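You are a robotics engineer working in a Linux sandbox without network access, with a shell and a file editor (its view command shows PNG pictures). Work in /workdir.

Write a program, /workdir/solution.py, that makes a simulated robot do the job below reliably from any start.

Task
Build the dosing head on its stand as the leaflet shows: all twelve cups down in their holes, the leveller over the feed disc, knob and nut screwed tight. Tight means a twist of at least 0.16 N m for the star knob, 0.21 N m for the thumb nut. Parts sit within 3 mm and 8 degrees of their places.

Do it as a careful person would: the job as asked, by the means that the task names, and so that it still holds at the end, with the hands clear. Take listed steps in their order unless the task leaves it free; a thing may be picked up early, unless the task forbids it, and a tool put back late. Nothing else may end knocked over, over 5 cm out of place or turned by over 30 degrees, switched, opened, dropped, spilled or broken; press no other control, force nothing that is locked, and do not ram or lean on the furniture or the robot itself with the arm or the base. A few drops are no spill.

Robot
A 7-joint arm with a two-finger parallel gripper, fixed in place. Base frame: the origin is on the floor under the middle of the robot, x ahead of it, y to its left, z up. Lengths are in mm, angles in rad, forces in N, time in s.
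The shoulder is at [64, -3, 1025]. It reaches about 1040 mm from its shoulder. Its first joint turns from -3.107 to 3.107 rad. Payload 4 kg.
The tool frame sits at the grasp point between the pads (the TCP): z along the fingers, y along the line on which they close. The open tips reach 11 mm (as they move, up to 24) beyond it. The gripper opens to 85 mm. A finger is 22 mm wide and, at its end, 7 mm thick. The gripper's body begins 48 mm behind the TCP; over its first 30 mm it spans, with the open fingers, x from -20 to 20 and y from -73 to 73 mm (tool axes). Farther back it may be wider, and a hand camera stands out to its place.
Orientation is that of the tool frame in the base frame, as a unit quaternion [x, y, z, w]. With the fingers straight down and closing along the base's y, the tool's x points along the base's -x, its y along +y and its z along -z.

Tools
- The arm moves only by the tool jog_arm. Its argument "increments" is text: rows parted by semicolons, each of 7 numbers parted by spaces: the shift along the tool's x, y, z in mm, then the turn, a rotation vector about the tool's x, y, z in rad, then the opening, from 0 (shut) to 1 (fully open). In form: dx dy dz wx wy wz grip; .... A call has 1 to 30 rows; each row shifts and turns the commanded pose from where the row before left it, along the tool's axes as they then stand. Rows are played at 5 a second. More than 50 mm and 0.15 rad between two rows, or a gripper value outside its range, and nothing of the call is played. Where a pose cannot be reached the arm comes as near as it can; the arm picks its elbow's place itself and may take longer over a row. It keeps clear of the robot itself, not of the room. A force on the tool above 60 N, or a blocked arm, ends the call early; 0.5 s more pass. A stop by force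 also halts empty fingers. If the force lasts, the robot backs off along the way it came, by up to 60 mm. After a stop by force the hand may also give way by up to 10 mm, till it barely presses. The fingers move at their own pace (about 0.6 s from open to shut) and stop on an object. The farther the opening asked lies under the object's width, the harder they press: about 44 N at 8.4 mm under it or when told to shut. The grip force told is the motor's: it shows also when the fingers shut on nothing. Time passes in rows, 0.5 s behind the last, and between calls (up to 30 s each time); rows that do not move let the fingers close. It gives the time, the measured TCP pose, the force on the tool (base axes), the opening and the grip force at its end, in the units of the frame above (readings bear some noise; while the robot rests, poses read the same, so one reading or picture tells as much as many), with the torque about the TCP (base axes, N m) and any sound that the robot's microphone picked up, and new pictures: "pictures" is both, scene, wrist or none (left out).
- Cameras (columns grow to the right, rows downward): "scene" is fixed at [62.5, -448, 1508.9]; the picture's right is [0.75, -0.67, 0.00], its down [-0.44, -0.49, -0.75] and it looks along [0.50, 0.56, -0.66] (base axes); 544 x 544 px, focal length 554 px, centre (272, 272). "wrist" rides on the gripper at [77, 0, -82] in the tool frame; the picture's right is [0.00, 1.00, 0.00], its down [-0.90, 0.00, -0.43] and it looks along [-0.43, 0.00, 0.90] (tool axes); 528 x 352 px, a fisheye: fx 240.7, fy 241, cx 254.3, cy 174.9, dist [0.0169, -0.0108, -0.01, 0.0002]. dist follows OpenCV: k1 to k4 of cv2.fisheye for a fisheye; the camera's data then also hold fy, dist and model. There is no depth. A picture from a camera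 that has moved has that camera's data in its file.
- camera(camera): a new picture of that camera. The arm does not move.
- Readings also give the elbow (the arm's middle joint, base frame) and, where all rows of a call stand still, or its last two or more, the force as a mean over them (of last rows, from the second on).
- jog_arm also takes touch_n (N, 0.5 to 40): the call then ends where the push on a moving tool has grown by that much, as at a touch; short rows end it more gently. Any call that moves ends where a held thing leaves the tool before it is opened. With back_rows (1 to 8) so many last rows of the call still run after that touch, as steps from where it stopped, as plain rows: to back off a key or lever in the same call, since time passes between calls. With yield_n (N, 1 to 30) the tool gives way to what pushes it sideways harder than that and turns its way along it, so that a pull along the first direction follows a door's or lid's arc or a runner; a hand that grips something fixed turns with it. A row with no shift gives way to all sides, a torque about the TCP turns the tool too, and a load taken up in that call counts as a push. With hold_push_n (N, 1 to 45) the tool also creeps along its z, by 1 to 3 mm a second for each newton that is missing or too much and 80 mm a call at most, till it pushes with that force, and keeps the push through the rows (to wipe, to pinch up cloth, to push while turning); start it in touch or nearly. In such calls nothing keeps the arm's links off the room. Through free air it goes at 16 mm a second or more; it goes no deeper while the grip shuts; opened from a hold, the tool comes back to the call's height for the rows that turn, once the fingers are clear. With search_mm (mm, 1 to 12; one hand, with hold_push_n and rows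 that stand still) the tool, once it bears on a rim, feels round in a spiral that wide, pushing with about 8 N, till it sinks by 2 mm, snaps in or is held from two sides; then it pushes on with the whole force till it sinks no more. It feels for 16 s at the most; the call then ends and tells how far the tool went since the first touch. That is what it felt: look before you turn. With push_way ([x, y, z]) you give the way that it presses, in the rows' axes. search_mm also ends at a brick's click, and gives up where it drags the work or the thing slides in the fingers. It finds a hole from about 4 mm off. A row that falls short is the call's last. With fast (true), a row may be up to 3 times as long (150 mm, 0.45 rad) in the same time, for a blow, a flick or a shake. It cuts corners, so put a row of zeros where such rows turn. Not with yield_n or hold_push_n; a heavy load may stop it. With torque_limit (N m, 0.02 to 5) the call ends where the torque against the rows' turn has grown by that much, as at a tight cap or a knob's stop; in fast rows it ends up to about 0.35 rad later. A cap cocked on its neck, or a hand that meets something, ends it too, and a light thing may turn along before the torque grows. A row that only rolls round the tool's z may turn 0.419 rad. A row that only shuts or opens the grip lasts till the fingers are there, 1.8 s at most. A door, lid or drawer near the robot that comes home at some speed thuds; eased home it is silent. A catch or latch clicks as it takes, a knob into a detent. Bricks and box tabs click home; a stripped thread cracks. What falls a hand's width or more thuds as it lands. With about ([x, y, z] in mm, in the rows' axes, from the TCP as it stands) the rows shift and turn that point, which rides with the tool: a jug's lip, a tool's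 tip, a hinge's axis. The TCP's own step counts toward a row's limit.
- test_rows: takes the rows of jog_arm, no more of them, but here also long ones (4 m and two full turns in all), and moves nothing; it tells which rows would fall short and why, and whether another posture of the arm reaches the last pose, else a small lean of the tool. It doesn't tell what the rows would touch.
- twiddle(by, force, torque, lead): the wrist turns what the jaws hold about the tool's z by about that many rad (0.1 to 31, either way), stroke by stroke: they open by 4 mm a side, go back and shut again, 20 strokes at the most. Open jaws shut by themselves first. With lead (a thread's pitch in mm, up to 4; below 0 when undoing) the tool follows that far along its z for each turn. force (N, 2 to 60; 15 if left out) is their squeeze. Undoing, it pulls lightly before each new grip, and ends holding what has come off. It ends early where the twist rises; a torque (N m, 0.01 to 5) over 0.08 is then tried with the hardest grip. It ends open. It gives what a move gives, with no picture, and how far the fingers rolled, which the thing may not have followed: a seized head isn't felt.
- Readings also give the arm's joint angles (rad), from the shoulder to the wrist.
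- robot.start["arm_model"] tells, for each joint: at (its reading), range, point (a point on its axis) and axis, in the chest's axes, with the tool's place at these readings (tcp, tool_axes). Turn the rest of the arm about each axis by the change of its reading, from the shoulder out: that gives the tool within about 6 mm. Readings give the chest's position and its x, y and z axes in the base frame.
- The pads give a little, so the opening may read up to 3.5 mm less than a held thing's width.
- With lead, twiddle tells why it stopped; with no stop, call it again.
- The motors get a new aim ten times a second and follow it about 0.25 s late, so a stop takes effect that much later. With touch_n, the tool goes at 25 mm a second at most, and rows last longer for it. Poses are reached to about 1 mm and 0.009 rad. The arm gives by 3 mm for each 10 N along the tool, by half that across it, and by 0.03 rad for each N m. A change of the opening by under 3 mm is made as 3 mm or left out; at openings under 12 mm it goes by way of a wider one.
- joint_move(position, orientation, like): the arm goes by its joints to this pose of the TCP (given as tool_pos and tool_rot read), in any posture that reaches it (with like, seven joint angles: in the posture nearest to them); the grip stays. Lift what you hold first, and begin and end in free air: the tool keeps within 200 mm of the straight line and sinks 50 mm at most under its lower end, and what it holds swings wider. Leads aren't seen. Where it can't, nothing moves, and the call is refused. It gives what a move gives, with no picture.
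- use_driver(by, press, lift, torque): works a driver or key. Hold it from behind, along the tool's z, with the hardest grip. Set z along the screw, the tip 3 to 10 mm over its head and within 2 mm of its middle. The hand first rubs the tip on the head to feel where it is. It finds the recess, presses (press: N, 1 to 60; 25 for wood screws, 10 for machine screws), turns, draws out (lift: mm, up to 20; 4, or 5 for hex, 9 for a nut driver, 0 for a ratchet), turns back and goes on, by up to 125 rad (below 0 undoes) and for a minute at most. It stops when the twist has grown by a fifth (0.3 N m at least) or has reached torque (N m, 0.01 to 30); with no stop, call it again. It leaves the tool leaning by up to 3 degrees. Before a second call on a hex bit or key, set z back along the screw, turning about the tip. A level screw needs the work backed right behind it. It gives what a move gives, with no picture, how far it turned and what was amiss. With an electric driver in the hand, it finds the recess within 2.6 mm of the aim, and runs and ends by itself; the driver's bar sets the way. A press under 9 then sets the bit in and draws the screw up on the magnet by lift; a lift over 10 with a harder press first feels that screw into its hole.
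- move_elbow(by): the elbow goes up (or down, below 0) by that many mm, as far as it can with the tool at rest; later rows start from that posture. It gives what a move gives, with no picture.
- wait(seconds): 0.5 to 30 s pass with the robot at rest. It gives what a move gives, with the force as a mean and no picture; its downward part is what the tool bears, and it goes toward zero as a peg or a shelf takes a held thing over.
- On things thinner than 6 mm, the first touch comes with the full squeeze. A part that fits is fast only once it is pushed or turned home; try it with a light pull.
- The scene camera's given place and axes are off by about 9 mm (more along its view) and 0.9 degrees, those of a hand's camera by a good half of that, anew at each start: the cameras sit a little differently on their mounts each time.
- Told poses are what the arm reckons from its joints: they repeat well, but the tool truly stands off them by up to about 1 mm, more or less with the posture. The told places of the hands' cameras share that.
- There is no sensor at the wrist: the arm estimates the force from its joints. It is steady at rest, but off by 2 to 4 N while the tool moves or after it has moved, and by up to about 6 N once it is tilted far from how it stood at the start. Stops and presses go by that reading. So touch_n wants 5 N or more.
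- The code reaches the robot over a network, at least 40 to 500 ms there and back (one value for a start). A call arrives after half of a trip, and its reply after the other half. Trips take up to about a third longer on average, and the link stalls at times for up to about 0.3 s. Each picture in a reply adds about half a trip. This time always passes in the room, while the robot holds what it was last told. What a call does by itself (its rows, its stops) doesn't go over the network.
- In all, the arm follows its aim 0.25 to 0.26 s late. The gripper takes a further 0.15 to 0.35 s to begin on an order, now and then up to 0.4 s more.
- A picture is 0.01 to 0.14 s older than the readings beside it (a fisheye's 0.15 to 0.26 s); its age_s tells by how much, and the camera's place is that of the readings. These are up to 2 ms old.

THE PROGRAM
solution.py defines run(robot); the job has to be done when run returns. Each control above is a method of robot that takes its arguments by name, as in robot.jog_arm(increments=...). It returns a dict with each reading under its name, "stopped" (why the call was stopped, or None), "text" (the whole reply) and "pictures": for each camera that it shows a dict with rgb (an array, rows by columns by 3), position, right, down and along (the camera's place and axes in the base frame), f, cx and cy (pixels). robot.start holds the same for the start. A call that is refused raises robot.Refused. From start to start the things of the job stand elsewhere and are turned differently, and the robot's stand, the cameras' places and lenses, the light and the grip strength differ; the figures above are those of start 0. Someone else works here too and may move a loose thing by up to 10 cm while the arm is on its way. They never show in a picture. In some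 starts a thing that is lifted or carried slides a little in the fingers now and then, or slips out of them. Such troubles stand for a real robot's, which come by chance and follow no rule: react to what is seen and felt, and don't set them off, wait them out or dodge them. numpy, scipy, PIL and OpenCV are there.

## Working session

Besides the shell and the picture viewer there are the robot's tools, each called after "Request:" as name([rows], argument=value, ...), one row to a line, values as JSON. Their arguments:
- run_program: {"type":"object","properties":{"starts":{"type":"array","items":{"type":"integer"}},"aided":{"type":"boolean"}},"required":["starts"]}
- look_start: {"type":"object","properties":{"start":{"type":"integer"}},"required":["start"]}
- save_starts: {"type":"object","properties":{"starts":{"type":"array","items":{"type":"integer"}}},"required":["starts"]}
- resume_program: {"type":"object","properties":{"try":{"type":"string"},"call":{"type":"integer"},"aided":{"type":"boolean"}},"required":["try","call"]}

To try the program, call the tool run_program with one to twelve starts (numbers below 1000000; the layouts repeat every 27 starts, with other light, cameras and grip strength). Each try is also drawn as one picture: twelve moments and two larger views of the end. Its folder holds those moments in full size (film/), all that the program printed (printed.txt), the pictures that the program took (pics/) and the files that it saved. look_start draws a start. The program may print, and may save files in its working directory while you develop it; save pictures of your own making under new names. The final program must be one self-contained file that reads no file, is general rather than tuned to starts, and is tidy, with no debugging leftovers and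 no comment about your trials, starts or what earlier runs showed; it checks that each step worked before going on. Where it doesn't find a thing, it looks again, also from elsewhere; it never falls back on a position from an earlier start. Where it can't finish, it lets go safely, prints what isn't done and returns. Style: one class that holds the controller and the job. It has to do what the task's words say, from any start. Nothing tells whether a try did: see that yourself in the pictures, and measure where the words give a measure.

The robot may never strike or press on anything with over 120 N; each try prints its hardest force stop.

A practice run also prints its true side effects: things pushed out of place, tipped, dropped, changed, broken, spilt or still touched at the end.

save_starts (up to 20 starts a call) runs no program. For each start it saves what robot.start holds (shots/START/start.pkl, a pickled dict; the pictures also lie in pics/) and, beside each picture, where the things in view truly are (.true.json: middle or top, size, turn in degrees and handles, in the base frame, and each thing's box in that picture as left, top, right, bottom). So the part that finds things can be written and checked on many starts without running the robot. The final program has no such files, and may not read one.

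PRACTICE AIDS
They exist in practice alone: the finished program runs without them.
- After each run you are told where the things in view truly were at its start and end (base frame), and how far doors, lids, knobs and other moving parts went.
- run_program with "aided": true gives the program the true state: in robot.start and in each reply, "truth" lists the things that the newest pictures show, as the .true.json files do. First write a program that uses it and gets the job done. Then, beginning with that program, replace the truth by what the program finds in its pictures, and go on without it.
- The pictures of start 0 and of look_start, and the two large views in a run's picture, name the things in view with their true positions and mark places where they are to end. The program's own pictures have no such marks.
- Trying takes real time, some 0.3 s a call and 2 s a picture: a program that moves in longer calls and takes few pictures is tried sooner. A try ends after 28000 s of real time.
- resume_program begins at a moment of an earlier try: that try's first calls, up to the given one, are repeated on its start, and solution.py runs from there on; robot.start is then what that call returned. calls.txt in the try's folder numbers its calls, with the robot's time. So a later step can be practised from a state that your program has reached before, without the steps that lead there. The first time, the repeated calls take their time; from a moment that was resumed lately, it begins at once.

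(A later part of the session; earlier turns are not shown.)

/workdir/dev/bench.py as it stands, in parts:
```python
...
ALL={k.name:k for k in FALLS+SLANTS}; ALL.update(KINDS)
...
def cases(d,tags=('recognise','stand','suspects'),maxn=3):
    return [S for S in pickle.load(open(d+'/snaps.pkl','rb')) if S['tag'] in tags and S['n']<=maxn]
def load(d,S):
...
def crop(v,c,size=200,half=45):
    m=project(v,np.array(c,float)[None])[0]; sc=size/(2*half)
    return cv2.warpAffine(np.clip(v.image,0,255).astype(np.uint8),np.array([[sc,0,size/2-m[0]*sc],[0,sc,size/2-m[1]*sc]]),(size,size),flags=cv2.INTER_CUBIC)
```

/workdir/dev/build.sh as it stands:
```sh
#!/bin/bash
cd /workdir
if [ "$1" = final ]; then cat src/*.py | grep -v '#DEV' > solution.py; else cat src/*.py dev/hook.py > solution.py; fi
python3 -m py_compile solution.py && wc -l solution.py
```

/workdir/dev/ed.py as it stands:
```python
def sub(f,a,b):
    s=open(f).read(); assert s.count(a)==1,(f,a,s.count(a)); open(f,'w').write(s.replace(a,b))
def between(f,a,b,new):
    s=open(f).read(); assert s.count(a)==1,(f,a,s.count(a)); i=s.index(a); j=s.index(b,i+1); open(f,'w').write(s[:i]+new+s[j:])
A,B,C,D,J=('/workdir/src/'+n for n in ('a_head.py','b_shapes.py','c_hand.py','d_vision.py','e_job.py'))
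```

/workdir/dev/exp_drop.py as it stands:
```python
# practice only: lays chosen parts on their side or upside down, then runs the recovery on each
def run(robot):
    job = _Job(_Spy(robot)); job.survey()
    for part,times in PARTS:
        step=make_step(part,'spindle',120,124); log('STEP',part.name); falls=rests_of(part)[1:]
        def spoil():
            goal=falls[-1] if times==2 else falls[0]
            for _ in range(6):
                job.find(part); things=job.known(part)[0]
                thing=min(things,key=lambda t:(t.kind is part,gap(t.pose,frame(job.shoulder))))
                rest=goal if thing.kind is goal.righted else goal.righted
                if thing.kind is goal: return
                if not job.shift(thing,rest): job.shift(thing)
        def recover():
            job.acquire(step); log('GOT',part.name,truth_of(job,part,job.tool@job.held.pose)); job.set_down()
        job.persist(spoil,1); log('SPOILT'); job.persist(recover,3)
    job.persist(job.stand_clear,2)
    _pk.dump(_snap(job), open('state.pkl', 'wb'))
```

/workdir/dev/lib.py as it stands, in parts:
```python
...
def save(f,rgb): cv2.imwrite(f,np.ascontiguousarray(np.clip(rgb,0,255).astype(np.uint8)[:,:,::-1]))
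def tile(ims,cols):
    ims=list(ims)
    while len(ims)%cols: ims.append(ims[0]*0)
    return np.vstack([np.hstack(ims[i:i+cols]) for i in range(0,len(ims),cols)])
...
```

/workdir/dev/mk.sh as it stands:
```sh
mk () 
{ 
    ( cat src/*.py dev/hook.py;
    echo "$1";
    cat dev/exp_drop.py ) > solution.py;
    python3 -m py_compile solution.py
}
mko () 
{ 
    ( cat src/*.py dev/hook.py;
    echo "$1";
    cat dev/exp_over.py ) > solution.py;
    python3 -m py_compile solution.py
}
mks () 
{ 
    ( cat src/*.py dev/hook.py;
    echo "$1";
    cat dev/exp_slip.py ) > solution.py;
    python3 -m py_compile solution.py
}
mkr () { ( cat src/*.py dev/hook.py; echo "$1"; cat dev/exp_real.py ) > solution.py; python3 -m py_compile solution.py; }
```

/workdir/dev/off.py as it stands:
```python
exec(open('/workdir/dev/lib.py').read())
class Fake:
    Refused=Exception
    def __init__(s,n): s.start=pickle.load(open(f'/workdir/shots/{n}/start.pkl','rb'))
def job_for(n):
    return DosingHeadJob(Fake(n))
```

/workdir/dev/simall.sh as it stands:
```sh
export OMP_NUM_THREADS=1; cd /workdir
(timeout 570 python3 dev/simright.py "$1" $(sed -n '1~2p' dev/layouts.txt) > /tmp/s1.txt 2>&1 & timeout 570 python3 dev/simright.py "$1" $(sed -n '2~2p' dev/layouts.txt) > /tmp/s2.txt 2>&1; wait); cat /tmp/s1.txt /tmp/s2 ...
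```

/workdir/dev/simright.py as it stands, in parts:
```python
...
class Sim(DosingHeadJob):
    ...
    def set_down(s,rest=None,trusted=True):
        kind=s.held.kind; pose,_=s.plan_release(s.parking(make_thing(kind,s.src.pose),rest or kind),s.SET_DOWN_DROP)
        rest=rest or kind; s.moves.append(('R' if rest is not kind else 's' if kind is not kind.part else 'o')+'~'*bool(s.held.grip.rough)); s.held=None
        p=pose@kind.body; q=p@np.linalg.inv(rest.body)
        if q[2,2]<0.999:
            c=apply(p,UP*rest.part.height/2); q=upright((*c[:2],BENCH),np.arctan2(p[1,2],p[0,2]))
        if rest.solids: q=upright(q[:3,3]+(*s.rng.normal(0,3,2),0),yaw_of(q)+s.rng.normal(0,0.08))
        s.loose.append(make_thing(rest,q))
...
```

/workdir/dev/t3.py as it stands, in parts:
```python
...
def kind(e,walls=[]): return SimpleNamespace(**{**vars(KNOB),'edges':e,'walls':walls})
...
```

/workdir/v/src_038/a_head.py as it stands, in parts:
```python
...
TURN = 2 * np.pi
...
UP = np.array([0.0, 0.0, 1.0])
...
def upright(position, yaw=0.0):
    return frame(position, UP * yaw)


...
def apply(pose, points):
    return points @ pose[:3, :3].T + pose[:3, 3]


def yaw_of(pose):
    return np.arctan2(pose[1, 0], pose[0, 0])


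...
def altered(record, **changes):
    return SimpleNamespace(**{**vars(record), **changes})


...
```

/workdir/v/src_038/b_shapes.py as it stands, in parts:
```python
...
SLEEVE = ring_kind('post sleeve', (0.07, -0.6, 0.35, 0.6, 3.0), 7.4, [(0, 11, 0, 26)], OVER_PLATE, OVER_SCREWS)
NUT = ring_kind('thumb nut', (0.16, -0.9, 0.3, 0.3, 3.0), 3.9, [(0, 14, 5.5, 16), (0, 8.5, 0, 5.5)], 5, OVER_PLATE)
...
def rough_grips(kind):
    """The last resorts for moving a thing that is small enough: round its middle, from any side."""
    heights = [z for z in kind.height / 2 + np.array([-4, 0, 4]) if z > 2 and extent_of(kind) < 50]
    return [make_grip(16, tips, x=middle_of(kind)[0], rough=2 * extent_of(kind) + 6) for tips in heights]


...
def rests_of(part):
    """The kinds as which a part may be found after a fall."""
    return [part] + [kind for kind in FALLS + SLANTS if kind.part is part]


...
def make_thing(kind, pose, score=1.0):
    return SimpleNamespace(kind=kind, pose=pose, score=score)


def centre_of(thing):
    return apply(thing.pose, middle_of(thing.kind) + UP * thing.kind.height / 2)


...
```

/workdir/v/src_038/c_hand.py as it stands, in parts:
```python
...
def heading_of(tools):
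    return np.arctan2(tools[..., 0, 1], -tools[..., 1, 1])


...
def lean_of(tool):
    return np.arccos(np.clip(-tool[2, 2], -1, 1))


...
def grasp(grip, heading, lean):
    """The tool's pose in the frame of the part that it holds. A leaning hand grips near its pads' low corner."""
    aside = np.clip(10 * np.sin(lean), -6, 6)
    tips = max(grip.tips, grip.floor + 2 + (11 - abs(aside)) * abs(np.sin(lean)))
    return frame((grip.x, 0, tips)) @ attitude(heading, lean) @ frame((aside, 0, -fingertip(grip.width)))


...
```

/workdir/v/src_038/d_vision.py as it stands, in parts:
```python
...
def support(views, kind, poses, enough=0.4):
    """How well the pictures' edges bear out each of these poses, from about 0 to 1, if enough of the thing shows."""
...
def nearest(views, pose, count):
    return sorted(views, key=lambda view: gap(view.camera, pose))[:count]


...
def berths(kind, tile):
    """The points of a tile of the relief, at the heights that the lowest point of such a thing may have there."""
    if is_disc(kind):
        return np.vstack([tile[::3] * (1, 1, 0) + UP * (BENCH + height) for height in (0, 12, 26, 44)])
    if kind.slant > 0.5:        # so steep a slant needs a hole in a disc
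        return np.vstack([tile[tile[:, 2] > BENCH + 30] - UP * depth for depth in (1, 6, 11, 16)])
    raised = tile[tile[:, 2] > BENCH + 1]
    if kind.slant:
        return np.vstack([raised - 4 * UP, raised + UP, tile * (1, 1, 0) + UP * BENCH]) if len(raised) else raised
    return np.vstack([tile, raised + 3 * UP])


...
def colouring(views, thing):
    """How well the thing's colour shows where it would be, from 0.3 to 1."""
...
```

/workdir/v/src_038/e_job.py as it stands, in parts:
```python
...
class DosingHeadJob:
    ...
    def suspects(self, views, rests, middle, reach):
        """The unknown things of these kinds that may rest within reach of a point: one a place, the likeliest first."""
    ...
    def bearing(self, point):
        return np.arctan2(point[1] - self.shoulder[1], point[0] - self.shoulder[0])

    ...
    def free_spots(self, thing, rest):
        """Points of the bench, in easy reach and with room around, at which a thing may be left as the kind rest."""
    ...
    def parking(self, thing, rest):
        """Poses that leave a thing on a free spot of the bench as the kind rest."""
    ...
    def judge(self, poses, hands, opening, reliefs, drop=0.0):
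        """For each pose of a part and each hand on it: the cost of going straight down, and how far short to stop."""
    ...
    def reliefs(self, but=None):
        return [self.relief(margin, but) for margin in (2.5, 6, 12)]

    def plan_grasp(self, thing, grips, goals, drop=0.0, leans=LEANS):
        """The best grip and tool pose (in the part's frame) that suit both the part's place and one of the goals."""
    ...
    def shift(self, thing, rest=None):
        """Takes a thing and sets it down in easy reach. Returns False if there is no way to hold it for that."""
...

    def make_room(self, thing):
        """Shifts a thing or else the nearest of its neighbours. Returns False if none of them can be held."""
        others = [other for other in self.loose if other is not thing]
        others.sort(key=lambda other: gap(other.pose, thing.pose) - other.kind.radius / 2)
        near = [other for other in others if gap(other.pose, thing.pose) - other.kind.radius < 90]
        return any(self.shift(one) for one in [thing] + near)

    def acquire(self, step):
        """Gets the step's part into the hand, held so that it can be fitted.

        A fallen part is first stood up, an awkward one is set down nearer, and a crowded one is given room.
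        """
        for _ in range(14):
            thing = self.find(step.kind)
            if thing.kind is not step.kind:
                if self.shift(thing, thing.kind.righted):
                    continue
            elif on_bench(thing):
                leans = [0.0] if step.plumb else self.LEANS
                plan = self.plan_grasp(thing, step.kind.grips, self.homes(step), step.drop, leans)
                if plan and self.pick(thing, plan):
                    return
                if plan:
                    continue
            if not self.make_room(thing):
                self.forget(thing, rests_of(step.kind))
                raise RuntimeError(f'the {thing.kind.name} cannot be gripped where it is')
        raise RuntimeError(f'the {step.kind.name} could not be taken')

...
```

```bash
cd /workdir && cat > /tmp/t1.py <<'E'
exec(open('/workdir/dev/bench.py').read())
d='runs/038_start62'
S=[s for s in cases(d) if s['pic']==269][0]
job,vs,part,T=load(d,S)
k=ALL['toppled post sleeve']
print([(g.width,g.tips,g.x,g.opening,g.release) for g in k.grips], k.righted.name, k.righted is SLEEVE, k.righted.solids)
f=job.suspects(vs,rests_of(part),S['middle'],24)[0]
thing=make_thing(f.kind,f.pose); job.loose.append(thing)
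print(thing.pose, yaw_of(thing.pose), job.bearing(thing.pose[:3,3]), job.shoulder)
print([(t.kind.name,t.pose[:2,3]) for t in job.loose], job.work_area.reshape(-1,2))
goals=job.parking(thing,k.righted); print(len(goals), job.free_spots(thing,k.righted))
rel=job.reliefs(thing)
for g in k.grips:
  for lean in sorted(job.LEANS):
    hands=np.array([grasp(g,h,lean) for h in g.headings])
    p=job.judge([thing.pose],hands,g.opening,rel)
    q=job.judge(goals,hands,g.release,rel,3.0)
    print(g.tips,g.x,lean,p[0],p[1],q[0].reshape(len(goals),-1).min(0),q[1].reshape(len(goals),-1).min(0))
E
python3 /tmp/t1.py | head -70
```

```text
[(22, 3.0, 9.5, 36, 30), (22, 9.0, 9.5, 36, 30), (22, 9.0, 0, 36, 30), (26, 3.0, 0.0, 40, 34), (26, 15, 0.0, 40, 34)] post sleeve True []
suspects 24 [('toppled post sleeve', [389.0, 307.0, 740.0], 0.73, (0.39, 0.0, 1.05)), ('toppled post sleeve', [362.0, 291.0, 740.0], 0.04, (0.07, 0.0, 0.08))] 
[[ -0.7    0.71   0.   388.58]
 [ -0.71  -0.7    0.   306.66]
 [  0.     0.     1.   740.  ]
 [  0.     0.     0.     1.  ]] -2.345331663980565 0.7505886532747366 [  59.9    0.1 1024.7]
[('thumb nut', array([412.88, 124.65])), ('leveller', array([389.59, -32.1 ])), ('toppled post sleeve', array([388.58, 306.66]))] [[ 636.   -133.3 ]
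 [ 520.82  703.06]
 [ 392.79  705.72]
 [ 348.54  580.58]
 [ 326.16  401.14]
 [ 317.78  137.27]
 [ 319.38  -79.74]
 [ 343.62 -147.48]
 [ 563.04 -188.84]]
192 [array([420.33, 402.21, 740.  ]), array([388.71, 440.99, 740.  ]), array([397.75, 355.  , 740.  ]), array([393.72, 301.86, 740.  ]), array([460.25, 433.48, 740.  ]), array([425.77, 475.64, 740.  ]), array([399.27, 247.54, 740.  ]), array([546.38,  58.76, 740.  ])]
3.0 9.5 -0.7 [315.65   0.  ] [100.   0.] [  0.36 340.25] [  0. 100.]
3.0 9.5 -0.6 [296.22   0.  ] [100.   0.] [  0.41 340.17] [  0. 100.]
3.0 9.5 -0.5 [277.77   0.  ] [100.   0.] [  0.46 340.15] [  0. 100.]
3.0 9.5 -0.4 [262.9   0. ] [100.   0.] [240.48 240.4 ] [100. 100.]
3.0 9.5 -0.3 [252.33   0.  ] [100.   0.] [240.48 240.28] [100. 100.]
3.0 9.5 -0.2 [245.81   0.  ] [100.   0.] [240.48 240.2 ] [100. 100.]
3.0 9.5 -0.1 [242.62   0.  ] [100.   0.] [240.49 240.19] [100. 100.]
3.0 9.5 0.0 [241.92   0.  ] [100.   0.] [240.49 240.14] [100. 100.]
3.0 9.5 0.1 [241.92   0.71] [100.   0.] [240.46 240.13] [100. 100.]
3.0 9.5 0.2 [241.92   3.91] [100.   0.] [240.45 240.13] [100. 100.]
3.0 9.5 0.3 [241.93 250.44] [100. 100.] [240.43 240.1 ] [100. 100.]
3.0 9.5 0.4 [241.93 261.  ] [100. 100.] [240.57 240.09] [100. 100.]
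3.0 9.5 0.5 [241.93 275.89] [100. 100.] [340.38 110.02] [100.    24.88]
3.0 9.5 0.6 [241.93 294.34] [100. 100.] [340.42 104.67] [100.   11.5]
3.0 9.5 0.7 [241.93 313.79] [100. 100.] [340.49   0.06] [100.   0.]
3.0 9.5 0.8 [241.94 328.97] [100. 100.] [340.81   0.03] [100.   0.]
3.0 9.5 0.9 [242.17 333.74] [100. 100.] [341.96   0.01] [100.   0.]
3.0 9.5 1.0 [244.19 326.26] [100. 100.] [344.36   0.  ] [100.   0.]
3.0 9.5 1.1 [247.99 330.42] [100. 100.] [348.1   0. ] [100.   0.]
9.0 9.5 -0.7 [314.65   0.  ] [100.   0.] [  0.36 340.24] [  0. 100.]
9.0 9.5 -0.6 [295.03   0.  ] [100.   0.] [  0.4  340.17] [  0. 100.]
9.0 9.5 -0.5 [276.7   0. ] [100.   0.] [  0.45 340.15] [  0. 100.]
9.0 9.5 -0.4 [262.03   0.  ] [100.   0.] [240.47 240.39] [100. 100.]
9.0 9.5 -0.3 [251.71   0.  ] [100.   0.] [240.48 240.27] [100. 100.]
9.0 9.5 -0.2 [245.43   0.  ] [100.   0.] [240.49 240.2 ] [100. 100.]
9.0 9.5 -0.1 [242.46   0.  ] [100.   0.] [240.49 240.19] [100. 100.]
9.0 9.5 0.0 [241.92   0.  ] [100.   0.] [240.49 240.14] [100. 100.]
9.0 9.5 0.1 [241.92   0.55] [100.   0.] [240.47 240.13] [100. 100.]
9.0 9.5 0.2 [241.92   3.52] [100.   0.] [240.46 240.13] [100. 100.]
9.0 9.5 0.3 [241.93 249.81] [100. 100.] [240.44 240.1 ] [100. 100.]
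9.0 9.5 0.4 [241.93 260.14] [100. 100.] [240.58 240.09] [100. 100.]
9.0 9.5 0.5 [241.93 274.82] [100. 100.] [340.38 110.05] [100.    24.88]
9.0 9.5 0.6 [241.93 293.16] [100. 100.] [340.4  104.67] [100.   11.5]
9.0 9.5 0.7 [241.93 312.79] [100. 100.] [340.48   0.06] [100.   0.]
9.0 9.5 0.8 [241.94 328.47] [100. 100.] [340.79   0.03] [100.   0.]
9.0 9.5 0.9 [242.18 333.74] [100. 100.] [341.91   0.01] [100.   0.]
9.0 9.5 1.0 [244.14 326.47] [100. 100.] [344.27   0.  ] [100.   0.]
9.0 9.5 1.1 [247.89 330.6 ] [100. 100.] [347.98   0.  ] [100.   0.]
9.0 0 -0.7 [312.13 240.  ] [100. 100.] [  0.84 340.24] [  1.18 100.  ]
9.0 0 -0.6 [292.68   0.  ] [100.   0.] [  1.2  340.23] [  1.96 100.  ]
9.0 0 -0.5 [274.83   0.  ] [100.   0.] [  1.32 340.16] [  2.12 100.  ]
9.0 0 -0.4 [260.69   0.  ] [100.   0.] [240.48 240.39] [100. 100.]
9.0 0 -0.3 [250.84   0.  ] [100.   0.] [240.48 240.27] [100. 100.]
9.0 0 -0.2 [244.95   0.  ] [100.   0.] [240.49 240.19] [100. 100.]
9.0 0 -0.1 [242.29   0.  ] [100.   0.] [240.49 240.19] [100. 100.]
9.0 0 0.0 [241.92   0.  ] [100.   0.] [240.49 240.14] [100. 100.]
9.0 0 0.1 [241.92   0.38] [100.   0.] [240.47 240.13] [100. 100.]
9.0 0 0.2 [241.92   3.04] [100.   0.] [240.46 240.13] [100. 100.]
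9.0 0 0.3 [241.93 248.94] [100. 100.] [240.44 240.1 ] [100. 100.]
9.0 0 0.4 [241.93 258.8 ] [100. 100.] [240.58 240.09] [100. 100.]
9.0 0 0.5 [241.93 272.94] [100. 100.] [340.38 113.82] [100.    34.38]
9.0 0 0.6 [241.93 290.8 ] [100. 100.] [340.41 108.47] [100.  21.]
9.0 0 0.7 [241.94 310.26] [100. 100.] [340.49 102.77] [100.     6.82]
9.0 0 0.8 [241.94 326.63] [100. 100.] [340.86   0.03] [100.   0.]
```

```bash
cd /workdir && grep -n "pivot" src/*.py | head; grep -n -A16 "def parking" v/src_035/e_job.py; grep -n -A12 "def shift" v/src_035/e_job.py;  grep -n -A12 "^def falls_of" v/src_035/b_shapes.py
```

```text
src/b_shapes.py:233:        pivot=np.arctan2(tilt[1], tilt[0]), period=part.period if inverted else TURN, solids=[] if inverted else solids,
src/e_job.py:652:        pivot = view.tool @ frame((0, 0, fingertip(self.held.grip.width) - 6))
src/e_job.py:653:        tilted = [pivot @ frame(turn=(0, tilt, 0)) @ np.linalg.inv(pivot) @ pose for tilt in 0.06 * np.arange(-5, 6)]
465:    def parking(self, thing, rest):
466-        """Poses that leave a thing on the bench as the kind rest, in easy reach and with room around."""
467-        taken = self.relief(0, but=None if is_disc(thing.kind) and rest is thing.kind else thing) > BENCH + 1
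468-        room = cv2.distanceTransform((~taken).astype(np.uint8), cv2.DIST_L2, 5) - extent_of(rest) - 5
469-        spots = []
470-        for radius, bearing in grid(range(380, 840, 10), np.arange(-0.9, 1.4, 0.015)):
471-            point = self.shoulder * (1, 1, 0) + radius * unit(bearing) + UP * BENCH
472-            column, row = (point[:2] - self.shoulder[:2] + self.MAP_REACH).astype(int)
473-            space = min(room[row, column], self.depth_in_area(point) + 15, 70)
474-            if space > 0:
475-                way = np.linalg.norm((point - thing.pose[:3, 3])[:2])
476-                spots.append((space - abs(radius - 540) / 8 - way / 25, upright(point)))
477-        chosen = []
478-        for _, spot in sorted(spots, key=lambda item: -item[0]):
479-            if len(chosen) < 4 and all(gap(spot, other) > 50 for other in chosen):
480-                chosen.append(spot)
481-        turns = np.arange(24) * TURN / 24 if thing.kind.period else [0.0]
651:    def shift(self, thing, rest=None):
652-        """Takes a thing and sets it down in easy reach. Returns False if there is no way to hold it for that."""
653-        goals = self.parking(thing, rest or thing.kind)
654-        grips = thing.kind.grips + ([] if rest else rough_grips(thing.kind))
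655-        plan = goals and self.plan_grasp(thing, grips, goals, self.SET_DOWN_DROP)
656-        if plan and self.pick(thing, plan):
657-            self.set_down(rest)
658-        return bool(plan)
659-
660-    def acquire(self, step):
661-        """Gets the step's part into the hand, held so that it can be fitted.
662-
663-        A fallen part is first stood up, an awkward one is set down nearer, and a crowded one is given room.
232:def falls_of(part, width, slope=0.0, upturned=(), roll=0.0):
233-    """The ways in which a round part may come to rest: on its side and, given grips for that, upside down."""
234-    low, high, near_top = width / 2 - 8, width / 2 - 2, max(part.height / 2 - 3.5, 6)
235-    grips = [make_grip(width, tips, x=x, headings=ACROSS) for tips, x in ((low, near_top), (high, near_top), (high, 0))]
236-    grips += [make_grip(part.height, tips, headings=ENDWISE) for tips in (low, max(OVER_SCREWS, high))]
237-    toppled = fallen_kind(part, (0, np.pi / 2 - slope, 0), grips, roll)
238-    if part is WIDE_CUP:        # its bright sides mirror the bench, but highlights run along it
239-        streaks = np.vstack([line(at + 3 * UP, at + 21 * UP) for at in -16 * unit(np.arange(-0.8, 0.9, 0.1))])
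240-        toppled.cues = [(1.0, toppled), (0.4, altered(toppled, edges=streaks, walls=[], solids=[]))]
241-    return [toppled] + ([fallen_kind(toppled, (0, np.pi, 0), upturned, roll)] if upturned else [])
242-
243-
244-def slanting_kind(righted, width, tilt):
```

```bash
cd /workdir && for d in runs/038_start6[245]; do echo == $d; grep -E "^(STEP|DROP|SETB|plan|hidden|forget|END)" $d/log.txt | head -150 | awk '{printf "%s | ", substr($0,1,60)} /^STEP/{print ""}' | cut -c1-900; done
```

```text
== runs/038_start62
STEP thrust bush 82.9 | 
plan thrust bush 13.2 (-0.48, 32, 4) | DROPPED [449.8, 225.6, 829.3] | SETBACK the thrust bush slipped out of the fingers  | plan thrust bush 19.4 (-0.48, 32, 4) | STEP cup disc 194.0 | 
plan cup disc 6.1 (0.0, 32, 12) | STEP wide cup 233.6 | 
plan wide cup 9.8 (0.56, 38, 17) | DROPPED [514.4, 468.2, 844.7] | SETBACK the wide cup slipped out of the fingers  | plan upturned wide cup 4.3 (0.78, 31, 13) | plan toppled wide cup 3.8 (0.56, 35, 9.5) | plan wide cup 9.7 (0.48, 38, 17) | forget wide cup [406. 675.] | STEP wide cup 579.2 | 
plan wide cup 8.2 (0.2, 38, 17) | DROPPED [506.1, 493.5, 839.5] | SETBACK the wide cup slipped out of the fingers  | plan toppled wide cup 6.8 (0.56, 35, 9.5) | plan wide cup 5.1 (0.0, 38, 17) | forget wide cup [364. 550.] | STEP wide cup 748.9 | 
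plan wide cup 5.0 (0.0, 38, 17) | DROPPED [516.4, 335.3, 839.6] | SETBACK the wide cup slipped out of the fingers  | plan toppled wide cup 100.0 None | plan toppled wide cup 17.5 (0.3, 35, 15.5) | plan toppled wide cup 25.7 (-0.3, 35, 15.5) | plan wide cup 6.7 (0.0, 38, 17) | STEP wide cup 994.9 | 
plan wide cup 5.1 (0.0, 38, 17) | DROPPED [429.7, 350.8, 840.2] | SETBACK the wide cup slipped out of the fingers  | plan toppled wide cup 4.4 (0.56, 35, 9.5) | plan wide cup 5.1 (0.0, 38, 17) | STEP wide cup 1254.5 | 
plan wide cup 6.6 (0.0, 38, 17) | STEP wide cup 1295.1 | 
plan wide cup 7.0 (0.0, 38, 17) | STEP dose spacer 1331.5 | 
plan dose spacer 9.5 (0.2, 32, 3) | STEP feed disc 1371.1 | 
plan feed disc 5.5 (0.0, 32, 10) | STEP narrow cup 1408.4 | 
plan narrow cup 8.6 (0.0, 32, 35) | DROPPED [626.0, -24.0, 858.8] | SETBACK the narrow cup slipped out of the fingers  | plan upturned narrow cup 4.2 (0.78, 24.6, 28) | plan toppled narrow cup 4.3 (0.48, 28, 6.0) | plan narrow cup 8.7 (0.0, 32, 35) | STEP narrow cup 1745.6 | 
plan narrow cup 8.8 (0.0, 32, 35) | DROPPED [490.7, 148.1, 904.1] | SETBACK the narrow cup slipped out of the fingers  | plan toppled narrow cup 100.0 None | plan toppled narrow cup 24.2 (-0.3, 28, 12.0) | plan toppled narrow cup 9.6 (0.48, 28, 6.0) | plan narrow cup 8.7 (0.0, 32, 35) | STEP narrow cup 2073.5 | 
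plan narrow cup 8.6 (0.0, 32, 35) | DROPPED [431.1, -137.4, 858.1] | SETBACK the narrow cup slipped out of the fingers  | plan narrow cup 8.6 (0.0, 32, 35) | STEP narrow cup 2164.8 | 
plan narrow cup 9.2 (0.0, 32, 35) | STEP narrow cup 2202.5 | 
plan narrow cup 10.4 (0.0, 32, 35) | STEP narrow cup 2238.2 | 
plan narrow cup 10.5 (0.0, 32, 35) | STEP star knob 2275.1 | 
plan star knob 10.1 (0.0, 39, 8) | STEP post sleeve 2505.2 | 
plan post sleeve 5.3 (0.0, 22, 12) | DROPPED [564.2, 162.7, 916.0] | SETBACK the post sleeve slipped out of the fingers  | plan toppled post sleeve 100.0 None | plan toppled post sleeve 15.2 (0.0, 22, 9.0) | plan toppled post sleeve 100.0 None | plan toppled post sleeve 0.1 (0.0, 22, 3.0) | plan toppled post sleeve 100.0 None | plan toppled post sleeve 0.0 (0.0, 22, 3.0) | plan toppled post sleeve 100.0 None | plan toppled post sleeve 0.0 (0.0, 22, 3.0) | plan toppled post sleeve 100.0 None | plan toppled post sleeve 0.0 (0.0, 22, 3.0) | plan toppled post sleeve 100.0 None | plan toppled post sleeve 0.0 (0.0, 22, 3.0) | plan toppled post sleeve 100.0 None | plan toppled post sleeve 0.0 (0.0, 22, 3.0) | plan toppled post sleeve 100.0 None | plan toppled post sleeve 0.0 (0.0, 22, 3.0) | plan toppled post sleeve 100.0 None | plan toppled post sleeve 0.0 (0.0, 22, 3.0) | plan toppled post sl
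== runs/038_start64
STEP thrust bush 71.1 | 
plan thrust bush 13.2 (0.48, 32, 4) | DROPPED [695.2, 386.8, 827.9] | SETBACK the thrust bush slipped out of the fingers  | plan thrust bush 13.2 (0.48, 32, 4) | STEP cup disc 165.6 | 
plan cup disc 12.5 (0.56, 32, 12) | STEP wide cup 198.6 | 
plan wide cup 9.3 (0.48, 38, 17) | DROPPED [553.9, 576.4, 841.5] | SETBACK the wide cup slipped out of the fingers  | plan toppled wide cup 5.4 (0.78, 35, 9.5) | plan wide cup 8.8 (0.3, 38, 17) | STEP wide cup 339.4 | 
plan wide cup 5.8 (0.0, 38, 17) | STEP wide cup 367.6 | 
plan wide cup 5.2 (0.0, 38, 17) | DROPPED [489.3, 460.5, 839.7] | SETBACK the wide cup slipped out of the fingers  | plan upturned wide cup 4.6 (0.84, 31, 13) | plan toppled wide cup 18.5 (-0.3, 35, 15.5) | plan wide cup 8.3 (0.2, 38, 17) | STEP wide cup 652.8 | 
plan wide cup 5.2 (0.0, 38, 17) | forget wide cup [545. 333.] | DROPPED [546.8, 376.1, 839.9] | SETBACK the wide cup slipped out of the fingers  | forget wide cup [475. 288.] | plan upturned wide cup 19.5 (-0.56, 31, 13) | plan toppled wide cup 5.0 (0.56, 35, 9.5) | plan wide cup 5.2 (0.0, 38, 17) | STEP wide cup 959.8 | 
plan wide cup 7.0 (0.0, 38, 17) | STEP wide cup 990.7 | 
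plan wide cup 9.3 (0.1, 38, 17) | STEP dose spacer 1022.2 | 
plan dose spacer 6.1 (0.0, 32, 3) | STEP feed disc 1051.4 | 
plan feed disc 5.5 (0.0, 32, 10) | STEP narrow cup 1080.9 | 
plan narrow cup 8.6 (0.0, 32, 35) | DROPPED [622.3, -28.6, 858.1] | SETBACK the narrow cup slipped out of the fingers  | plan toppled narrow cup 100.0 None | plan toppled narrow cup 0.2 (0.0, 28, 6.0) | plan toppled narrow cup 8.6 (-0.39, 28, 6.0) | plan narrow cup 8.6 (0.0, 32, 35) | STEP narrow cup 1371.2 | 
plan narrow cup 10.5 (0.3, 32, 35) | STEP narrow cup 1400.2 | 
plan narrow cup 8.7 (0.0, 32, 35) | DROPPED [579.2, -0.8, 863.5] | SETBACK the narrow cup slipped out of the fingers  | plan narrow cup 9.0 (0.0, 32, 35) | STEP narrow cup 1560.9 | 
plan narrow cup 8.8 (0.0, 32, 35) | STEP narrow cup 1589.9 | 
plan narrow cup 8.8 (0.0, 32, 35) | STEP narrow cup 1618.4 | 
plan narrow cup 10.4 (0.3, 32, 35) | STEP star knob 1647.9 | 
plan star knob 0.4 (0.0, 39, 8) | STEP post sleeve 1886.8 | 
plan post sleeve 5.6 (0.0, 22, 12) | DROPPED [648.3, 234.6, 911.5] | SETBACK the post sleeve slipped out of the fingers  | plan slanting post sleeve 6.6 (0.84, 22, np.float64(7.774869 | plan toppled post sleeve 100.0 None | plan toppled post sleeve 0.0 (0.0, 22, 3.0) | plan toppled post sleeve 100.0 None | plan toppled post sleeve 0.1 (0.0, 22, 3.0) | plan toppled post sleeve 100.0 None | plan toppled post sleeve 0.1 (0.0, 22, 3.0) | plan toppled post sleeve 7.6 (-0.48, 22, 3.0) | plan post sleeve 5.3 (0.0, 22, 12) | STEP leveller 2365.6 | 
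END cpu 606 left 0 | 
== runs/038_start65
STEP thrust bush 81.2 | 
plan thrust bush 13.4 (0.48, 32, 4) | DROPPED [575.5, 300.3, 828.8] | SETBACK the thrust bush slipped out of the fingers  | plan slanting thrust bush 100.0 None | plan slanting thrust bush 16.4 (0.0, 16, np.float64(8.361497 | plan thrust bush 13.4 (0.48, 32, 4) | STEP cup disc 251.4 | 
plan cup disc 10.3 (0.39, 32, 12) | STEP wide cup 286.3 | 
plan wide cup 11.9 (0.64, 38, 17) | forget wide cup [604. 604.] | DROPPED [606.3, 510.2, 844.9] | SETBACK the wide cup slipped out of the fingers  | plan upturned wide cup 7.1 (0.78, 31, 13) | plan toppled wide cup 4.0 (0.56, 35, 9.5) | plan wide cup 8.3 (0.2, 38, 17) | STEP wide cup 591.2 | 
plan wide cup 6.6 (0.0, 38, 17) | DROPPED [597.8, 360.3, 839.5] | SETBACK the wide cup slipped out of the fingers  | forget wide cup [586. 288.] | plan toppled wide cup 100.0 None | plan toppled wide cup 0.6 (0.0, 35, 9.5) | plan toppled wide cup 8.1 (-0.3, 35, 9.5) | plan wide cup 9.3 (0.39, 38, 17) | STEP wide cup 892.6 | 
plan wide cup 4.8 (0.0, 38, 17) | DROPPED [624.0, 295.7, 840.3] | SETBACK the wide cup slipped out of the fingers  | plan toppled wide cup 100.0 None | plan toppled wide cup 43.8 (0.0, 16, np.float64(15.163768808 | plan toppled wide cup 3.8 (0.56, 35, 9.5) | plan wide cup 4.8 (0.0, 38, 17) | STEP wide cup 1111.2 | 
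plan wide cup 5.2 (0.0, 38, 17) | forget wide cup [473. 369.] | plan wide cup 5.2 (0.0, 38, 17) | DROPPED [603.5, 195.9, 857.6] | SETBACK the wide cup slipped out of the fingers  | plan toppled wide cup 100.0 None | plan toppled wide cup 29.3 (0.3, 27.5, 9.5) | plan toppled wide cup 8.7 (-0.3, 35, 9.5) | plan wide cup 8.3 (0.2, 38, 17) | STEP wide cup 1429.6 | 
plan wide cup 5.2 (0.0, 38, 17) | STEP wide cup 1463.2 | 
plan wide cup 6.9 (0.0, 38, 17) | STEP dose spacer 1497.8 | 
plan dose spacer 6.5 (0.0, 32, 3) | STEP feed disc 1529.0 | 
plan feed disc 5.4 (0.0, 32, 10) | STEP narrow cup 1559.3 | 
plan narrow cup 9.2 (0.0, 32, 35) | DROPPED [618.9, -25.9, 858.6] | SETBACK the narrow cup slipped out of the fingers  | plan toppled narrow cup 3.5 (0.48, 28, 6.0) | plan narrow cup 8.7 (0.0, 32, 35) | STEP narrow cup 1804.5 | 
plan narrow cup 9.7 (0.0, 32, 35) | DROPPED [562.5, 171.8, 904.0] | SETBACK the narrow cup slipped out of the fingers  | plan toppled narrow cup 100.0 None | plan toppled narrow cup 16.4 (0.0, 28, 12.0) | plan toppled narrow cup 6.7 (0.48, 28, 6.0) | plan narrow cup 8.7 (0.0, 32, 35) | STEP narrow cup 2110.9 | 
plan narrow cup 8.7 (0.0, 32, 35) | DROPPED [493.3, 246.6, 858.0] | SETBACK the narrow cup slipped out of the fingers  | plan narrow cup 8.7 (0.0, 32, 35) | STEP narrow cup 2197.0 | 
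plan narrow cup 8.7 (0.0, 32, 35) | STEP narrow cup 2226.8 | 
plan narrow cup 8.8 (0.0, 32, 35) | STEP narrow cup 2257.9 | 
plan narrow cup 9.6 (0.0, 32, 35) | STEP star knob 2287.2 | 
plan star knob 0.4 (0.0, 39, 8) | STEP post sleeve 2512.4 | 
plan post sleeve 5.4 (0.0, 22, 12) | DROPPED [552.8, 112.0, 848.8] | SETBACK the post sleeve slipped out of the fingers  | plan toppled post sleeve 4.1 (0.64, 22, 3.0) | plan post sleeve 5.4 (0.0, 22, 12) | STEP leveller 2733.7 | 
END cpu 651 left 0 | 
```

```bash
cd /workdir && cat > /tmp/e.py <<'E'
exec(open('/workdir/dev/ed.py').read())
sub(B,"""        pivot=np.arctan2(tilt[1], tilt[0]), period=part.period if inverted else TURN, solids=[] if inverted else solids,
        edges=edges, patch=apply(body, part.patch), face=height / 2, height=height, bulk=bulk,
""","""        period=part.period if inverted else TURN, solids=[] if inverted else solids, edges=edges,
        patch=apply(body, part.patch), face=height / 2, height=height, bulk=bulk,
""")
sub(J,'''    def make_room(self, thing):
''','''    def stand_up(self, thing):
        """Tips a fallen part back towards upright. Returns False if there is no way to hold it for that."""
        if self.shift(thing, thing.kind.righted):
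            return True
        if len(thing.kind.solids) != 1:
            return False
        thing.pose = thing.pose @ upright((0, 0, 0), np.pi)     # a plain ring may stand on either end
        return self.shift(thing, thing.kind.righted)

    def make_room(self, thing):
''')
sub(J,"""                if self.shift(thing, thing.kind.righted):
                    continue
""","""                if self.stand_up(thing):
                    continue
""")
sub('/workdir/dev/simright.py',"yaw_of(q)+s.rng.normal(0,0.08))","yaw_of(q)+s.rng.normal(0,0.08)+np.pi*(len(rest.solids)==1))")
E
python3 /tmp/e.py && awk 'length>120 && !/#DEV/ {print FILENAME": "FNR}' src/*.py; bash dev/simall.sh "CASES=((0,0),(8,0),(17,0),(17,0));SEED=5"
```

```text
037_start216 2/17:ssR 30s
0 of 56
0 of 52
```

```bash
cd /workdir && source dev/mk.sh && mkr "WHICH=(8,17,18,19)"
```

```text
(no output)
```

Request:
run_program(starts=[62,66,69,71], aided=true)

```text
start 62: the program ran to its end; ended at 1665 s after 651 calls; force stops 0; side effects: none; picture: runs/039_start62/film.png
truly, at the start (base frame, mm): thrust bush middle [368.0, 196.0, 748.0], turned 160.0 degrees; cup disc middle [447.0, 434.0, 753.0], turned -90.0 degrees; wide cup middle [393.0, 705.0, 754.0], turned 179.0 degrees; wide cup middle [453.0, 613.0, 754.0], turned 16.0 degrees; wide cup middle [350.0, 580.0, 754.0], turned -31.0 degrees; wide cup middle [521.0, 702.0, 754.0], turned -18.0 degrees; wide cup middle [345.0, 286.0, 754.0], turned 64.0 degrees; wide cup middle [442.0, 552.0, 754.0], turned -179.0 degrees; dose spacer middle [318.0, 137.0, 746.0], turned -28.0 degrees; feed disc middle [598.0, 6.0, 752.0], turned 91.0 degrees; narrow cup middle [320.0, -80.0, 763.0], turned 143.0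 degrees; narrow cup middle [335.0, 10.0, 763.0], turned 126.0 degrees; narrow cup middle [431.0, -138.0, 763.0], turned 62.0 degrees; narrow cup middle [637.0, -134.0, 763.0], turned -77.0 degrees; narrow cup middle [344.0, -148.0, 763.0], turned -175.0 degrees; narrow cup middle [563.0, -189.0, 763.0], turned -150.0 degrees
truly, at the end (base frame, mm): cup disc middle [565.0, 260.0, 787.0], turned -150.0 degrees; wide cup middle [513.0, 261.0, 773.0], turned -115.0 degrees; wide cup middle [538.0, 215.0, 773.0], turned -179.0 degrees; feed disc middle [565.0, 260.0, 824.0], turned 89.0 degrees; narrow cup middle [591.0, 215.0, 799.0], turned 116.0 degrees; narrow cup middle [539.0, 305.0, 799.0], turned -172.0 degrees; narrow cup middle [616.0, 259.0, 799.0], turned 96.0 degrees; narrow cup middle [592.0, 305.0, 799.0], turned 9.0 degrees; narrow cup middle [539.0, 215.0, 799.0], turned -122.0 degrees; narrow cup middle [514.0, 261.0, 799.0], turned -105.0 degrees; post sleeve middle [565.0, 163.0, 811.0], turned 103.0 degrees; leaf leveller middle [565.0, 190.0, 835.0], turned -91.0 degrees; star knob middle [565.0, 260.0, 848.0], turned 61.0 degrees; thumb nut middle [565.0, 163.0, 854.0], turned -167.0 degrees
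Setback: the dose spacer slipped out of the fingers.
Setback: the post sleeve slipped out of the fingers.
Setback: the leveller slipped out of the fingers.
Setback: the thumb nut slipped out of the fingers.
The dosing head is built.

start 66: the program ran to its end; ended at 3311 s after 1329 calls; force stops 0; side effects: none; picture: runs/039_start66/film.png
truly, at the start (base frame, mm): thrust bush middle [432.0, 344.0, 748.0], turned 177.0 degrees; cup disc middle [691.0, 502.0, 753.0], turned -70.0 degrees; wide cup middle [455.0, 686.0, 754.0], turned -104.0 degrees; wide cup middle [631.0, 663.0, 754.0], turned -51.0 degrees; wide cup middle [526.0, 486.0, 754.0], turned -167.0 degrees; wide cup middle [507.0, 202.0, 754.0], turned 43.0 degrees; wide cup middle [522.0, 626.0, 754.0], turned -161.0 degrees; wide cup middle [534.0, 290.0, 754.0], turned 47.0 degrees; dose spacer middle [458.0, 120.0, 746.0], turned 12.0 degrees; feed disc middle [803.0, -122.0, 752.0], turned -155.0 degrees; narrow cup middle [606.0, -44.0, 763.0], turned 21.0 degrees; narrow cup middle [538.0, -156.0, 763.0], turned 146.0 degrees; narrow cup middle [543.0, 131.0, 763.0], turned 175.0 degrees; narrow cup middle [539.0, -2.0, 763.0], turned -41.0 degrees; narrow cup middle [460.0, 3.0, 763.0], turned -107.0 degrees; narrow cup middle [635.0, -135.0, 763.0], turned 85.0 degrees
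truly, at the end (base frame, mm): cup disc middle [665.0, 260.0, 787.0], turned -90.0 degrees; wide cup middle [639.0, 305.0, 773.0], turned 135.0 degrees; wide cup middle [613.0, 259.0, 773.0], turned -110.0 degrees; wide cup middle [640.0, 215.0, 773.0], turned -165.0 degrees; wide cup middle [691.0, 304.0, 773.0], turned 58.0 degrees; feed disc middle [665.0, 260.0, 824.0], turned -150.0 degrees; narrow cup middle [613.0, 259.0, 799.0], turned 68.0 degrees; narrow cup middle [638.0, 305.0, 800.0], turned 135.0 degrees; narrow cup middle [692.0, 215.0, 799.0], turned 143.0 degrees; narrow cup middle [717.0, 260.0, 800.0], turned 49.0 degrees; narrow cup middle [691.0, 305.0, 800.0], turned -119.0 degrees; narrow cup middle [640.0, 215.0, 799.0], turned 130.0 degrees; post sleeve middle [665.0, 163.0, 811.0], turned 116.0 degrees; leaf leveller middle [665.0, 191.0, 835.0], turned -90.0 degrees; star knob middle [665.0, 260.0, 848.0], turned 0.0 degrees; thumb nut middle [641.0, 214.0, 826.0], turned -4.0 degrees
Setback: the dose spacer slipped out of the fingers.
Setback: the post sleeve slipped out of the fingers.
Setback: the leveller slipped out of the fingers.
Setback: the thumb nut slipped out of the fingers.
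Setback: no thumb nut was found.
Setback: no thumb nut was found.
Setback: no thumb nut was found.
Setback: no thumb nut was found.
Setback: no thumb nut was found.
Setback: no thumb nut was found.
Not fitted: thumb nut.

start 69: the program ran to its end; ended at 2456 s after 907 calls; force stops 0; side effects: none; picture: runs/039_start69/film.png
truly, at the start (base frame, mm): thrust bush middle [561.0, 121.0, 748.0], turned -51.0 degrees; cup disc middle [471.0, 508.0, 753.0], turned -34.0 degrees; wide cup middle [325.0, 429.0, 754.0], turned 148.0 degrees; wide cup middle [485.0, 303.0, 754.0], turned -169.0 degrees; wide cup middle [272.0, 671.0, 754.0], turned -81.0 degrees; wide cup middle [305.0, 315.0, 754.0], turned 16.0 degrees; wide cup middle [437.0, 355.0, 754.0], turned -50.0 degrees; wide cup middle [354.0, 633.0, 754.0], turned 123.0 degrees; dose spacer middle [635.0, 140.0, 746.0], turned 88.0 degrees; feed disc middle [821.0, 157.0, 752.0], turned -61.0 degrees; narrow cup middle [513.0, 218.0, 763.0], turned -89.0 degrees; narrow cup middle [659.0, 83.0, 763.0], turned 64.0 degrees; narrow cup middle [700.0, -91.0, 763.0], turned -90.0 degrees; narrow cup middle [602.0, 37.0, 763.0], turned 17.0 degrees; narrow cup middle [821.0, -51.0, 763.0], turned 41.0 degrees; narrow cup middle [693.0, -17.0, 763.0], turned -125.0 degrees
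truly, at the end (base frame, mm): cup disc middle [604.0, 336.0, 787.0], turned -46.0 degrees; wide cup middle [617.0, 285.0, 773.0], turned 150.0 degrees; wide cup middle [555.0, 350.0, 773.0], turned -113.0 degrees; wide cup middle [567.0, 299.0, 773.0], turned 47.0 degrees; feed disc middle [604.0, 336.0, 824.0], turned -46.0 degrees; narrow cup middle [655.0, 321.0, 799.0], turned -23.0 degrees; narrow cup middle [555.0, 350.0, 799.0], turned 39.0 degrees; narrow cup middle [567.0, 300.0, 799.0], turned -11.0 degrees; narrow cup middle [593.0, 386.0, 799.0], turned 71.0 degrees; narrow cup middle [642.0, 371.0, 799.0], turned -167.0 degrees; narrow cup middle [617.0, 285.0, 799.0], turned -32.0 degrees; post sleeve middle [672.0, 267.0, 811.0], turned 40.0 degrees; leaf leveller middle [654.0, 287.0, 835.0], turned -45.0 degrees; star knob middle [604.0, 336.0, 848.0], turned -16.0 degrees; thumb nut middle [673.0, 268.0, 854.0], turned 89.0 degrees
Setback: the dose spacer slipped out of the fingers.
Setback: the narrow cup slipped out of the fingers.
Setback: the post sleeve slipped out of the fingers.
Setback: the leveller slipped out of the fingers.
Setback: the thumb nut slipped out of the fingers.
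The dosing head is built.

start 71: the program ran to its end; ended at 2248 s after 939 calls; force stops 0; side effects: none; picture: runs/039_start71/film.png
truly, at the start (base frame, mm): thrust bush middle [479.0, 108.0, 748.0], turned 18.0 degrees; cup disc middle [667.0, 342.0, 753.0], turned -105.0 degrees; wide cup middle [678.0, 566.0, 754.0], turned 38.0 degrees; wide cup middle [521.0, 258.0, 754.0], turned -146.0 degrees; wide cup middle [537.0, 484.0, 754.0], turned 155.0 degrees; wide cup middle [509.0, 398.0, 754.0], turned -158.0 degrees; wide cup middle [439.0, 571.0, 754.0], turned 108.0 degrees; wide cup middle [762.0, 479.0, 754.0], turned 172.0 degrees; dose spacer middle [766.0, 92.0, 746.0], turned -178.0 degrees; feed disc middle [684.0, -54.0, 752.0], turned 78.0 degrees; narrow cup middle [509.0, -195.0, 763.0], turned 25.0 degrees; narrow cup middle [566.0, -272.0, 763.0], turned 89.0 degrees; narrow cup middle [626.0, -214.0, 763.0], turned 126.0 degrees; narrow cup middle [748.0, -234.0, 763.0], turned 153.0 degrees; narrow cup middle [448.0, 42.0, 763.0], turned 169.0 degrees; narrow cup middle [440.0, -69.0, 763.0], turned -129.0 degrees
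truly, at the end (base frame, mm): cup disc middle [665.0, 160.0, 787.0], turned -150.0 degrees; wide cup middle [640.0, 115.0, 773.0], turned -81.0 degrees; wide cup middle [614.0, 160.0, 773.0], turned 45.0 degrees; wide cup middle [640.0, 205.0, 773.0], turned 107.0 degrees; feed disc middle [665.0, 160.0, 824.0], turned 90.0 degrees; narrow cup middle [640.0, 205.0, 799.0], turned 28.0 degrees; narrow cup middle [613.0, 160.0, 799.0], turned 109.0 degrees; narrow cup middle [639.0, 115.0, 799.0], turned 128.0 degrees; narrow cup middle [717.0, 159.0, 799.0], turned -166.0 degrees; narrow cup middle [691.0, 115.0, 799.0], turned 112.0 degrees; narrow cup middle [691.0, 205.0, 799.0], turned -116.0 degrees; post sleeve middle [666.0, 62.0, 811.0], turned -41.0 degrees; leaf leveller middle [665.0, 90.0, 835.0], turned -91.0 degrees; star knob middle [665.0, 160.0, 848.0], turned 121.0 degrees; thumb nut middle [665.0, 63.0, 854.0], turned -103.0 degrees
Setback: the wide cup slipped out of the fingers.
Setback: the wide cup slipped out of the fingers.
Setback: the dose spacer slipped out of the fingers.
Setback: the post sleeve slipped out of the fingers.
Setback: the leveller slipped out of the fingers.
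Setback: the thumb nut slipped out of the fingers.
The dosing head is built.
```

```bash
cd /workdir && awk '/STEP thumb nut/{f=1} f' runs/039_start66/log.txt | grep -v "^seen\|^route" | head -24 | cut -c1-360; cat > /tmp/t1.py <<'E'
exec(open('/workdir/dev/bench.py').read())
d='runs/039_start66'
S=[s for s in cases(d) if s['rests'][0]=='thumb nut']
ims=[]
for s in S[:2]:
    job,vs,part,T=load(d,s); print(s['pic'],s['middle'],s['reach'],T)
    ims+=[crop(v,(641,214,826),330,70) for v in vs]
save('/tmp/a.png',tile(ims,3))
E
python3 /tmp/t1.py
```

```text
STEP thumb nut 1589.0
plan thumb nut 0.3 (0.0, 28, 5)
  [pic 156 call 661]
  [pic 157 call 664]
sure thumb nut 0.8
  [pic 158 call 667]
grasp [-0.15 -0.03 23.7 ] [-0.02  0.07 23.7 ] [0.76] 29.3
release [666.2 162.1 844. ] 0.3 0.0
DROPPED [666.4, 162.1, 909.1]
SETBACK the thumb nut slipped out of the fingers 
  [pic 159 call 673]
  [pic 160 call 677]
  [pic 161 call 682]
suspects 24 [('toppled thumb nut', [704.0, 129.0, 740.0], 0.04, (0.1, 0.0, 0.13)), ('slanting thumb nut', [682.0, 197.0, 817.0], 0.04, (0.09, 0.0, 0.12)), ('slanting thumb nut', [639.0, 180.0, 747.0], 0.03, (0.07, 0.02, 0.1))] 
  [pic 162 call 685]
  [pic 163 call 688]
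  [pic 164 call 691]
suspects 264 [('slanting thumb nut', [641.0, 213.0, 816.0], 0.15, (0.12, 0.18, 0.23)), ('thumb nut', [667.0, 162.0, 857.0], 0.0, (0.0, 0.02, 0.01))] 
  [pic 165 call 694]
  [pic 166 call 697]
  [pic 167 call 700]
  [pic 168 call 703]
  [pic 169 call 706]
  [pic 170 call 709]
161 [666.4 162.1 740. ] 24 []
164 [666.4 162.1 740. ] 264 []
```

View /tmp/a.png

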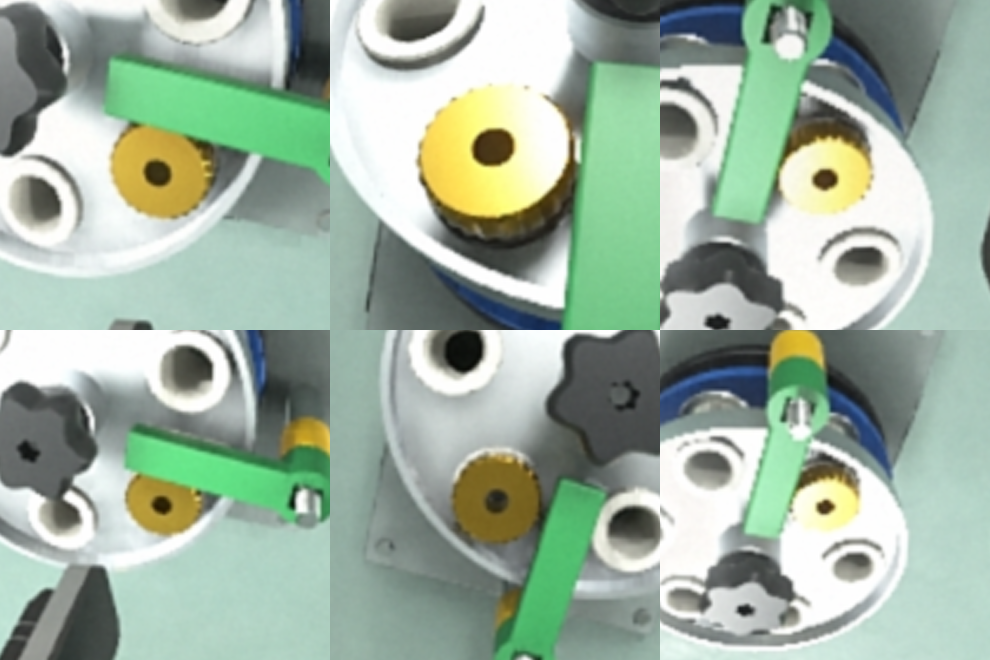

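```bash
cd /workdir && cat > /tmp/e.py <<'E'
exec(open('/workdir/dev/ed.py').read())
sub(D,"""    return np.vstack([tile, raised + 3 * UP])
""","""    if kind is NUT:             # its boss may have sunk into a cup
        return np.vstack([tile, raised - 5 * UP])
    return np.vstack([tile, raised + 3 * UP])
""")
E
python3 /tmp/e.py; cat > /tmp/t1.py <<'E'
exec(open('/workdir/dev/bench.py').read())
d='runs/039_start66'
S=[s for s in cases(d) if s['rests'][0]=='thumb nut']
job,vs,part,T=load(d,S[1]); f=job.suspects(vs,rests_of(part),S[1]['middle'],264)[0]
job,vs,part,T=load(d,S[0]); f=job.suspects(vs,rests_of(part),centre_of(f),24)[0]
t=make_thing(f.kind,f.pose); job.loose.append(t)
goals=job.parking(t,t.kind); p=job.plan_grasp(t,t.kind.grips+rough_grips(t.kind),goals,3.0); print(p)
E
python3 /tmp/t1.py
```

```text
suspects 264 [('thumb nut', [641.0, 214.0, 818.0], 0.17, (0.14, 0.03, 0.23)), ('thumb nut', [667.0, 162.0, 857.0], 0.0, (0.0, 0.02, 0.01))] 
suspects 24 [('thumb nut', [642.0, 214.0, 818.0], 0.22, (0.14, 0.02, 0.33))] 
plan thumb nut 100.0 None
None
```

```bash
cd /workdir && cat >> /tmp/t1.py <<'E'
for op in (40,38,36,35):
    gs=[altered(g,opening=op) for g in t.kind.grips]
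    p=job.plan_grasp(t,gs,goals,3.0); print(op,p and (heading_of(p.hand),lean_of(p.hand)))
near=nearest(vs,t.pose,3)
print([support([v],NUT,t.pose) for v in vs], colouring(vs,t))
E
python3 /tmp/t1.py
```

```text
suspects 264 [('thumb nut', [641.0, 214.0, 818.0], 0.17, (0.14, 0.03, 0.23)), ('thumb nut', [667.0, 162.0, 857.0], 0.0, (0.0, 0.02, 0.01))] 
suspects 24 [('thumb nut', [642.0, 214.0, 818.0], 0.22, (0.14, 0.02, 0.33))] 
plan thumb nut 100.0 None
None
plan thumb nut 100.0 None
40 None
plan thumb nut 100.0 None
38 None
plan thumb nut 100.0 None
36 None
plan thumb nut 100.0 None
35 None
[array([0.66]), array([0.74]), array([0.77])] 0.6654385722946141
```

```bash
cd /workdir && cp -r src v/src_040 && dev/build.sh
```

```text
1875 solution.py
```

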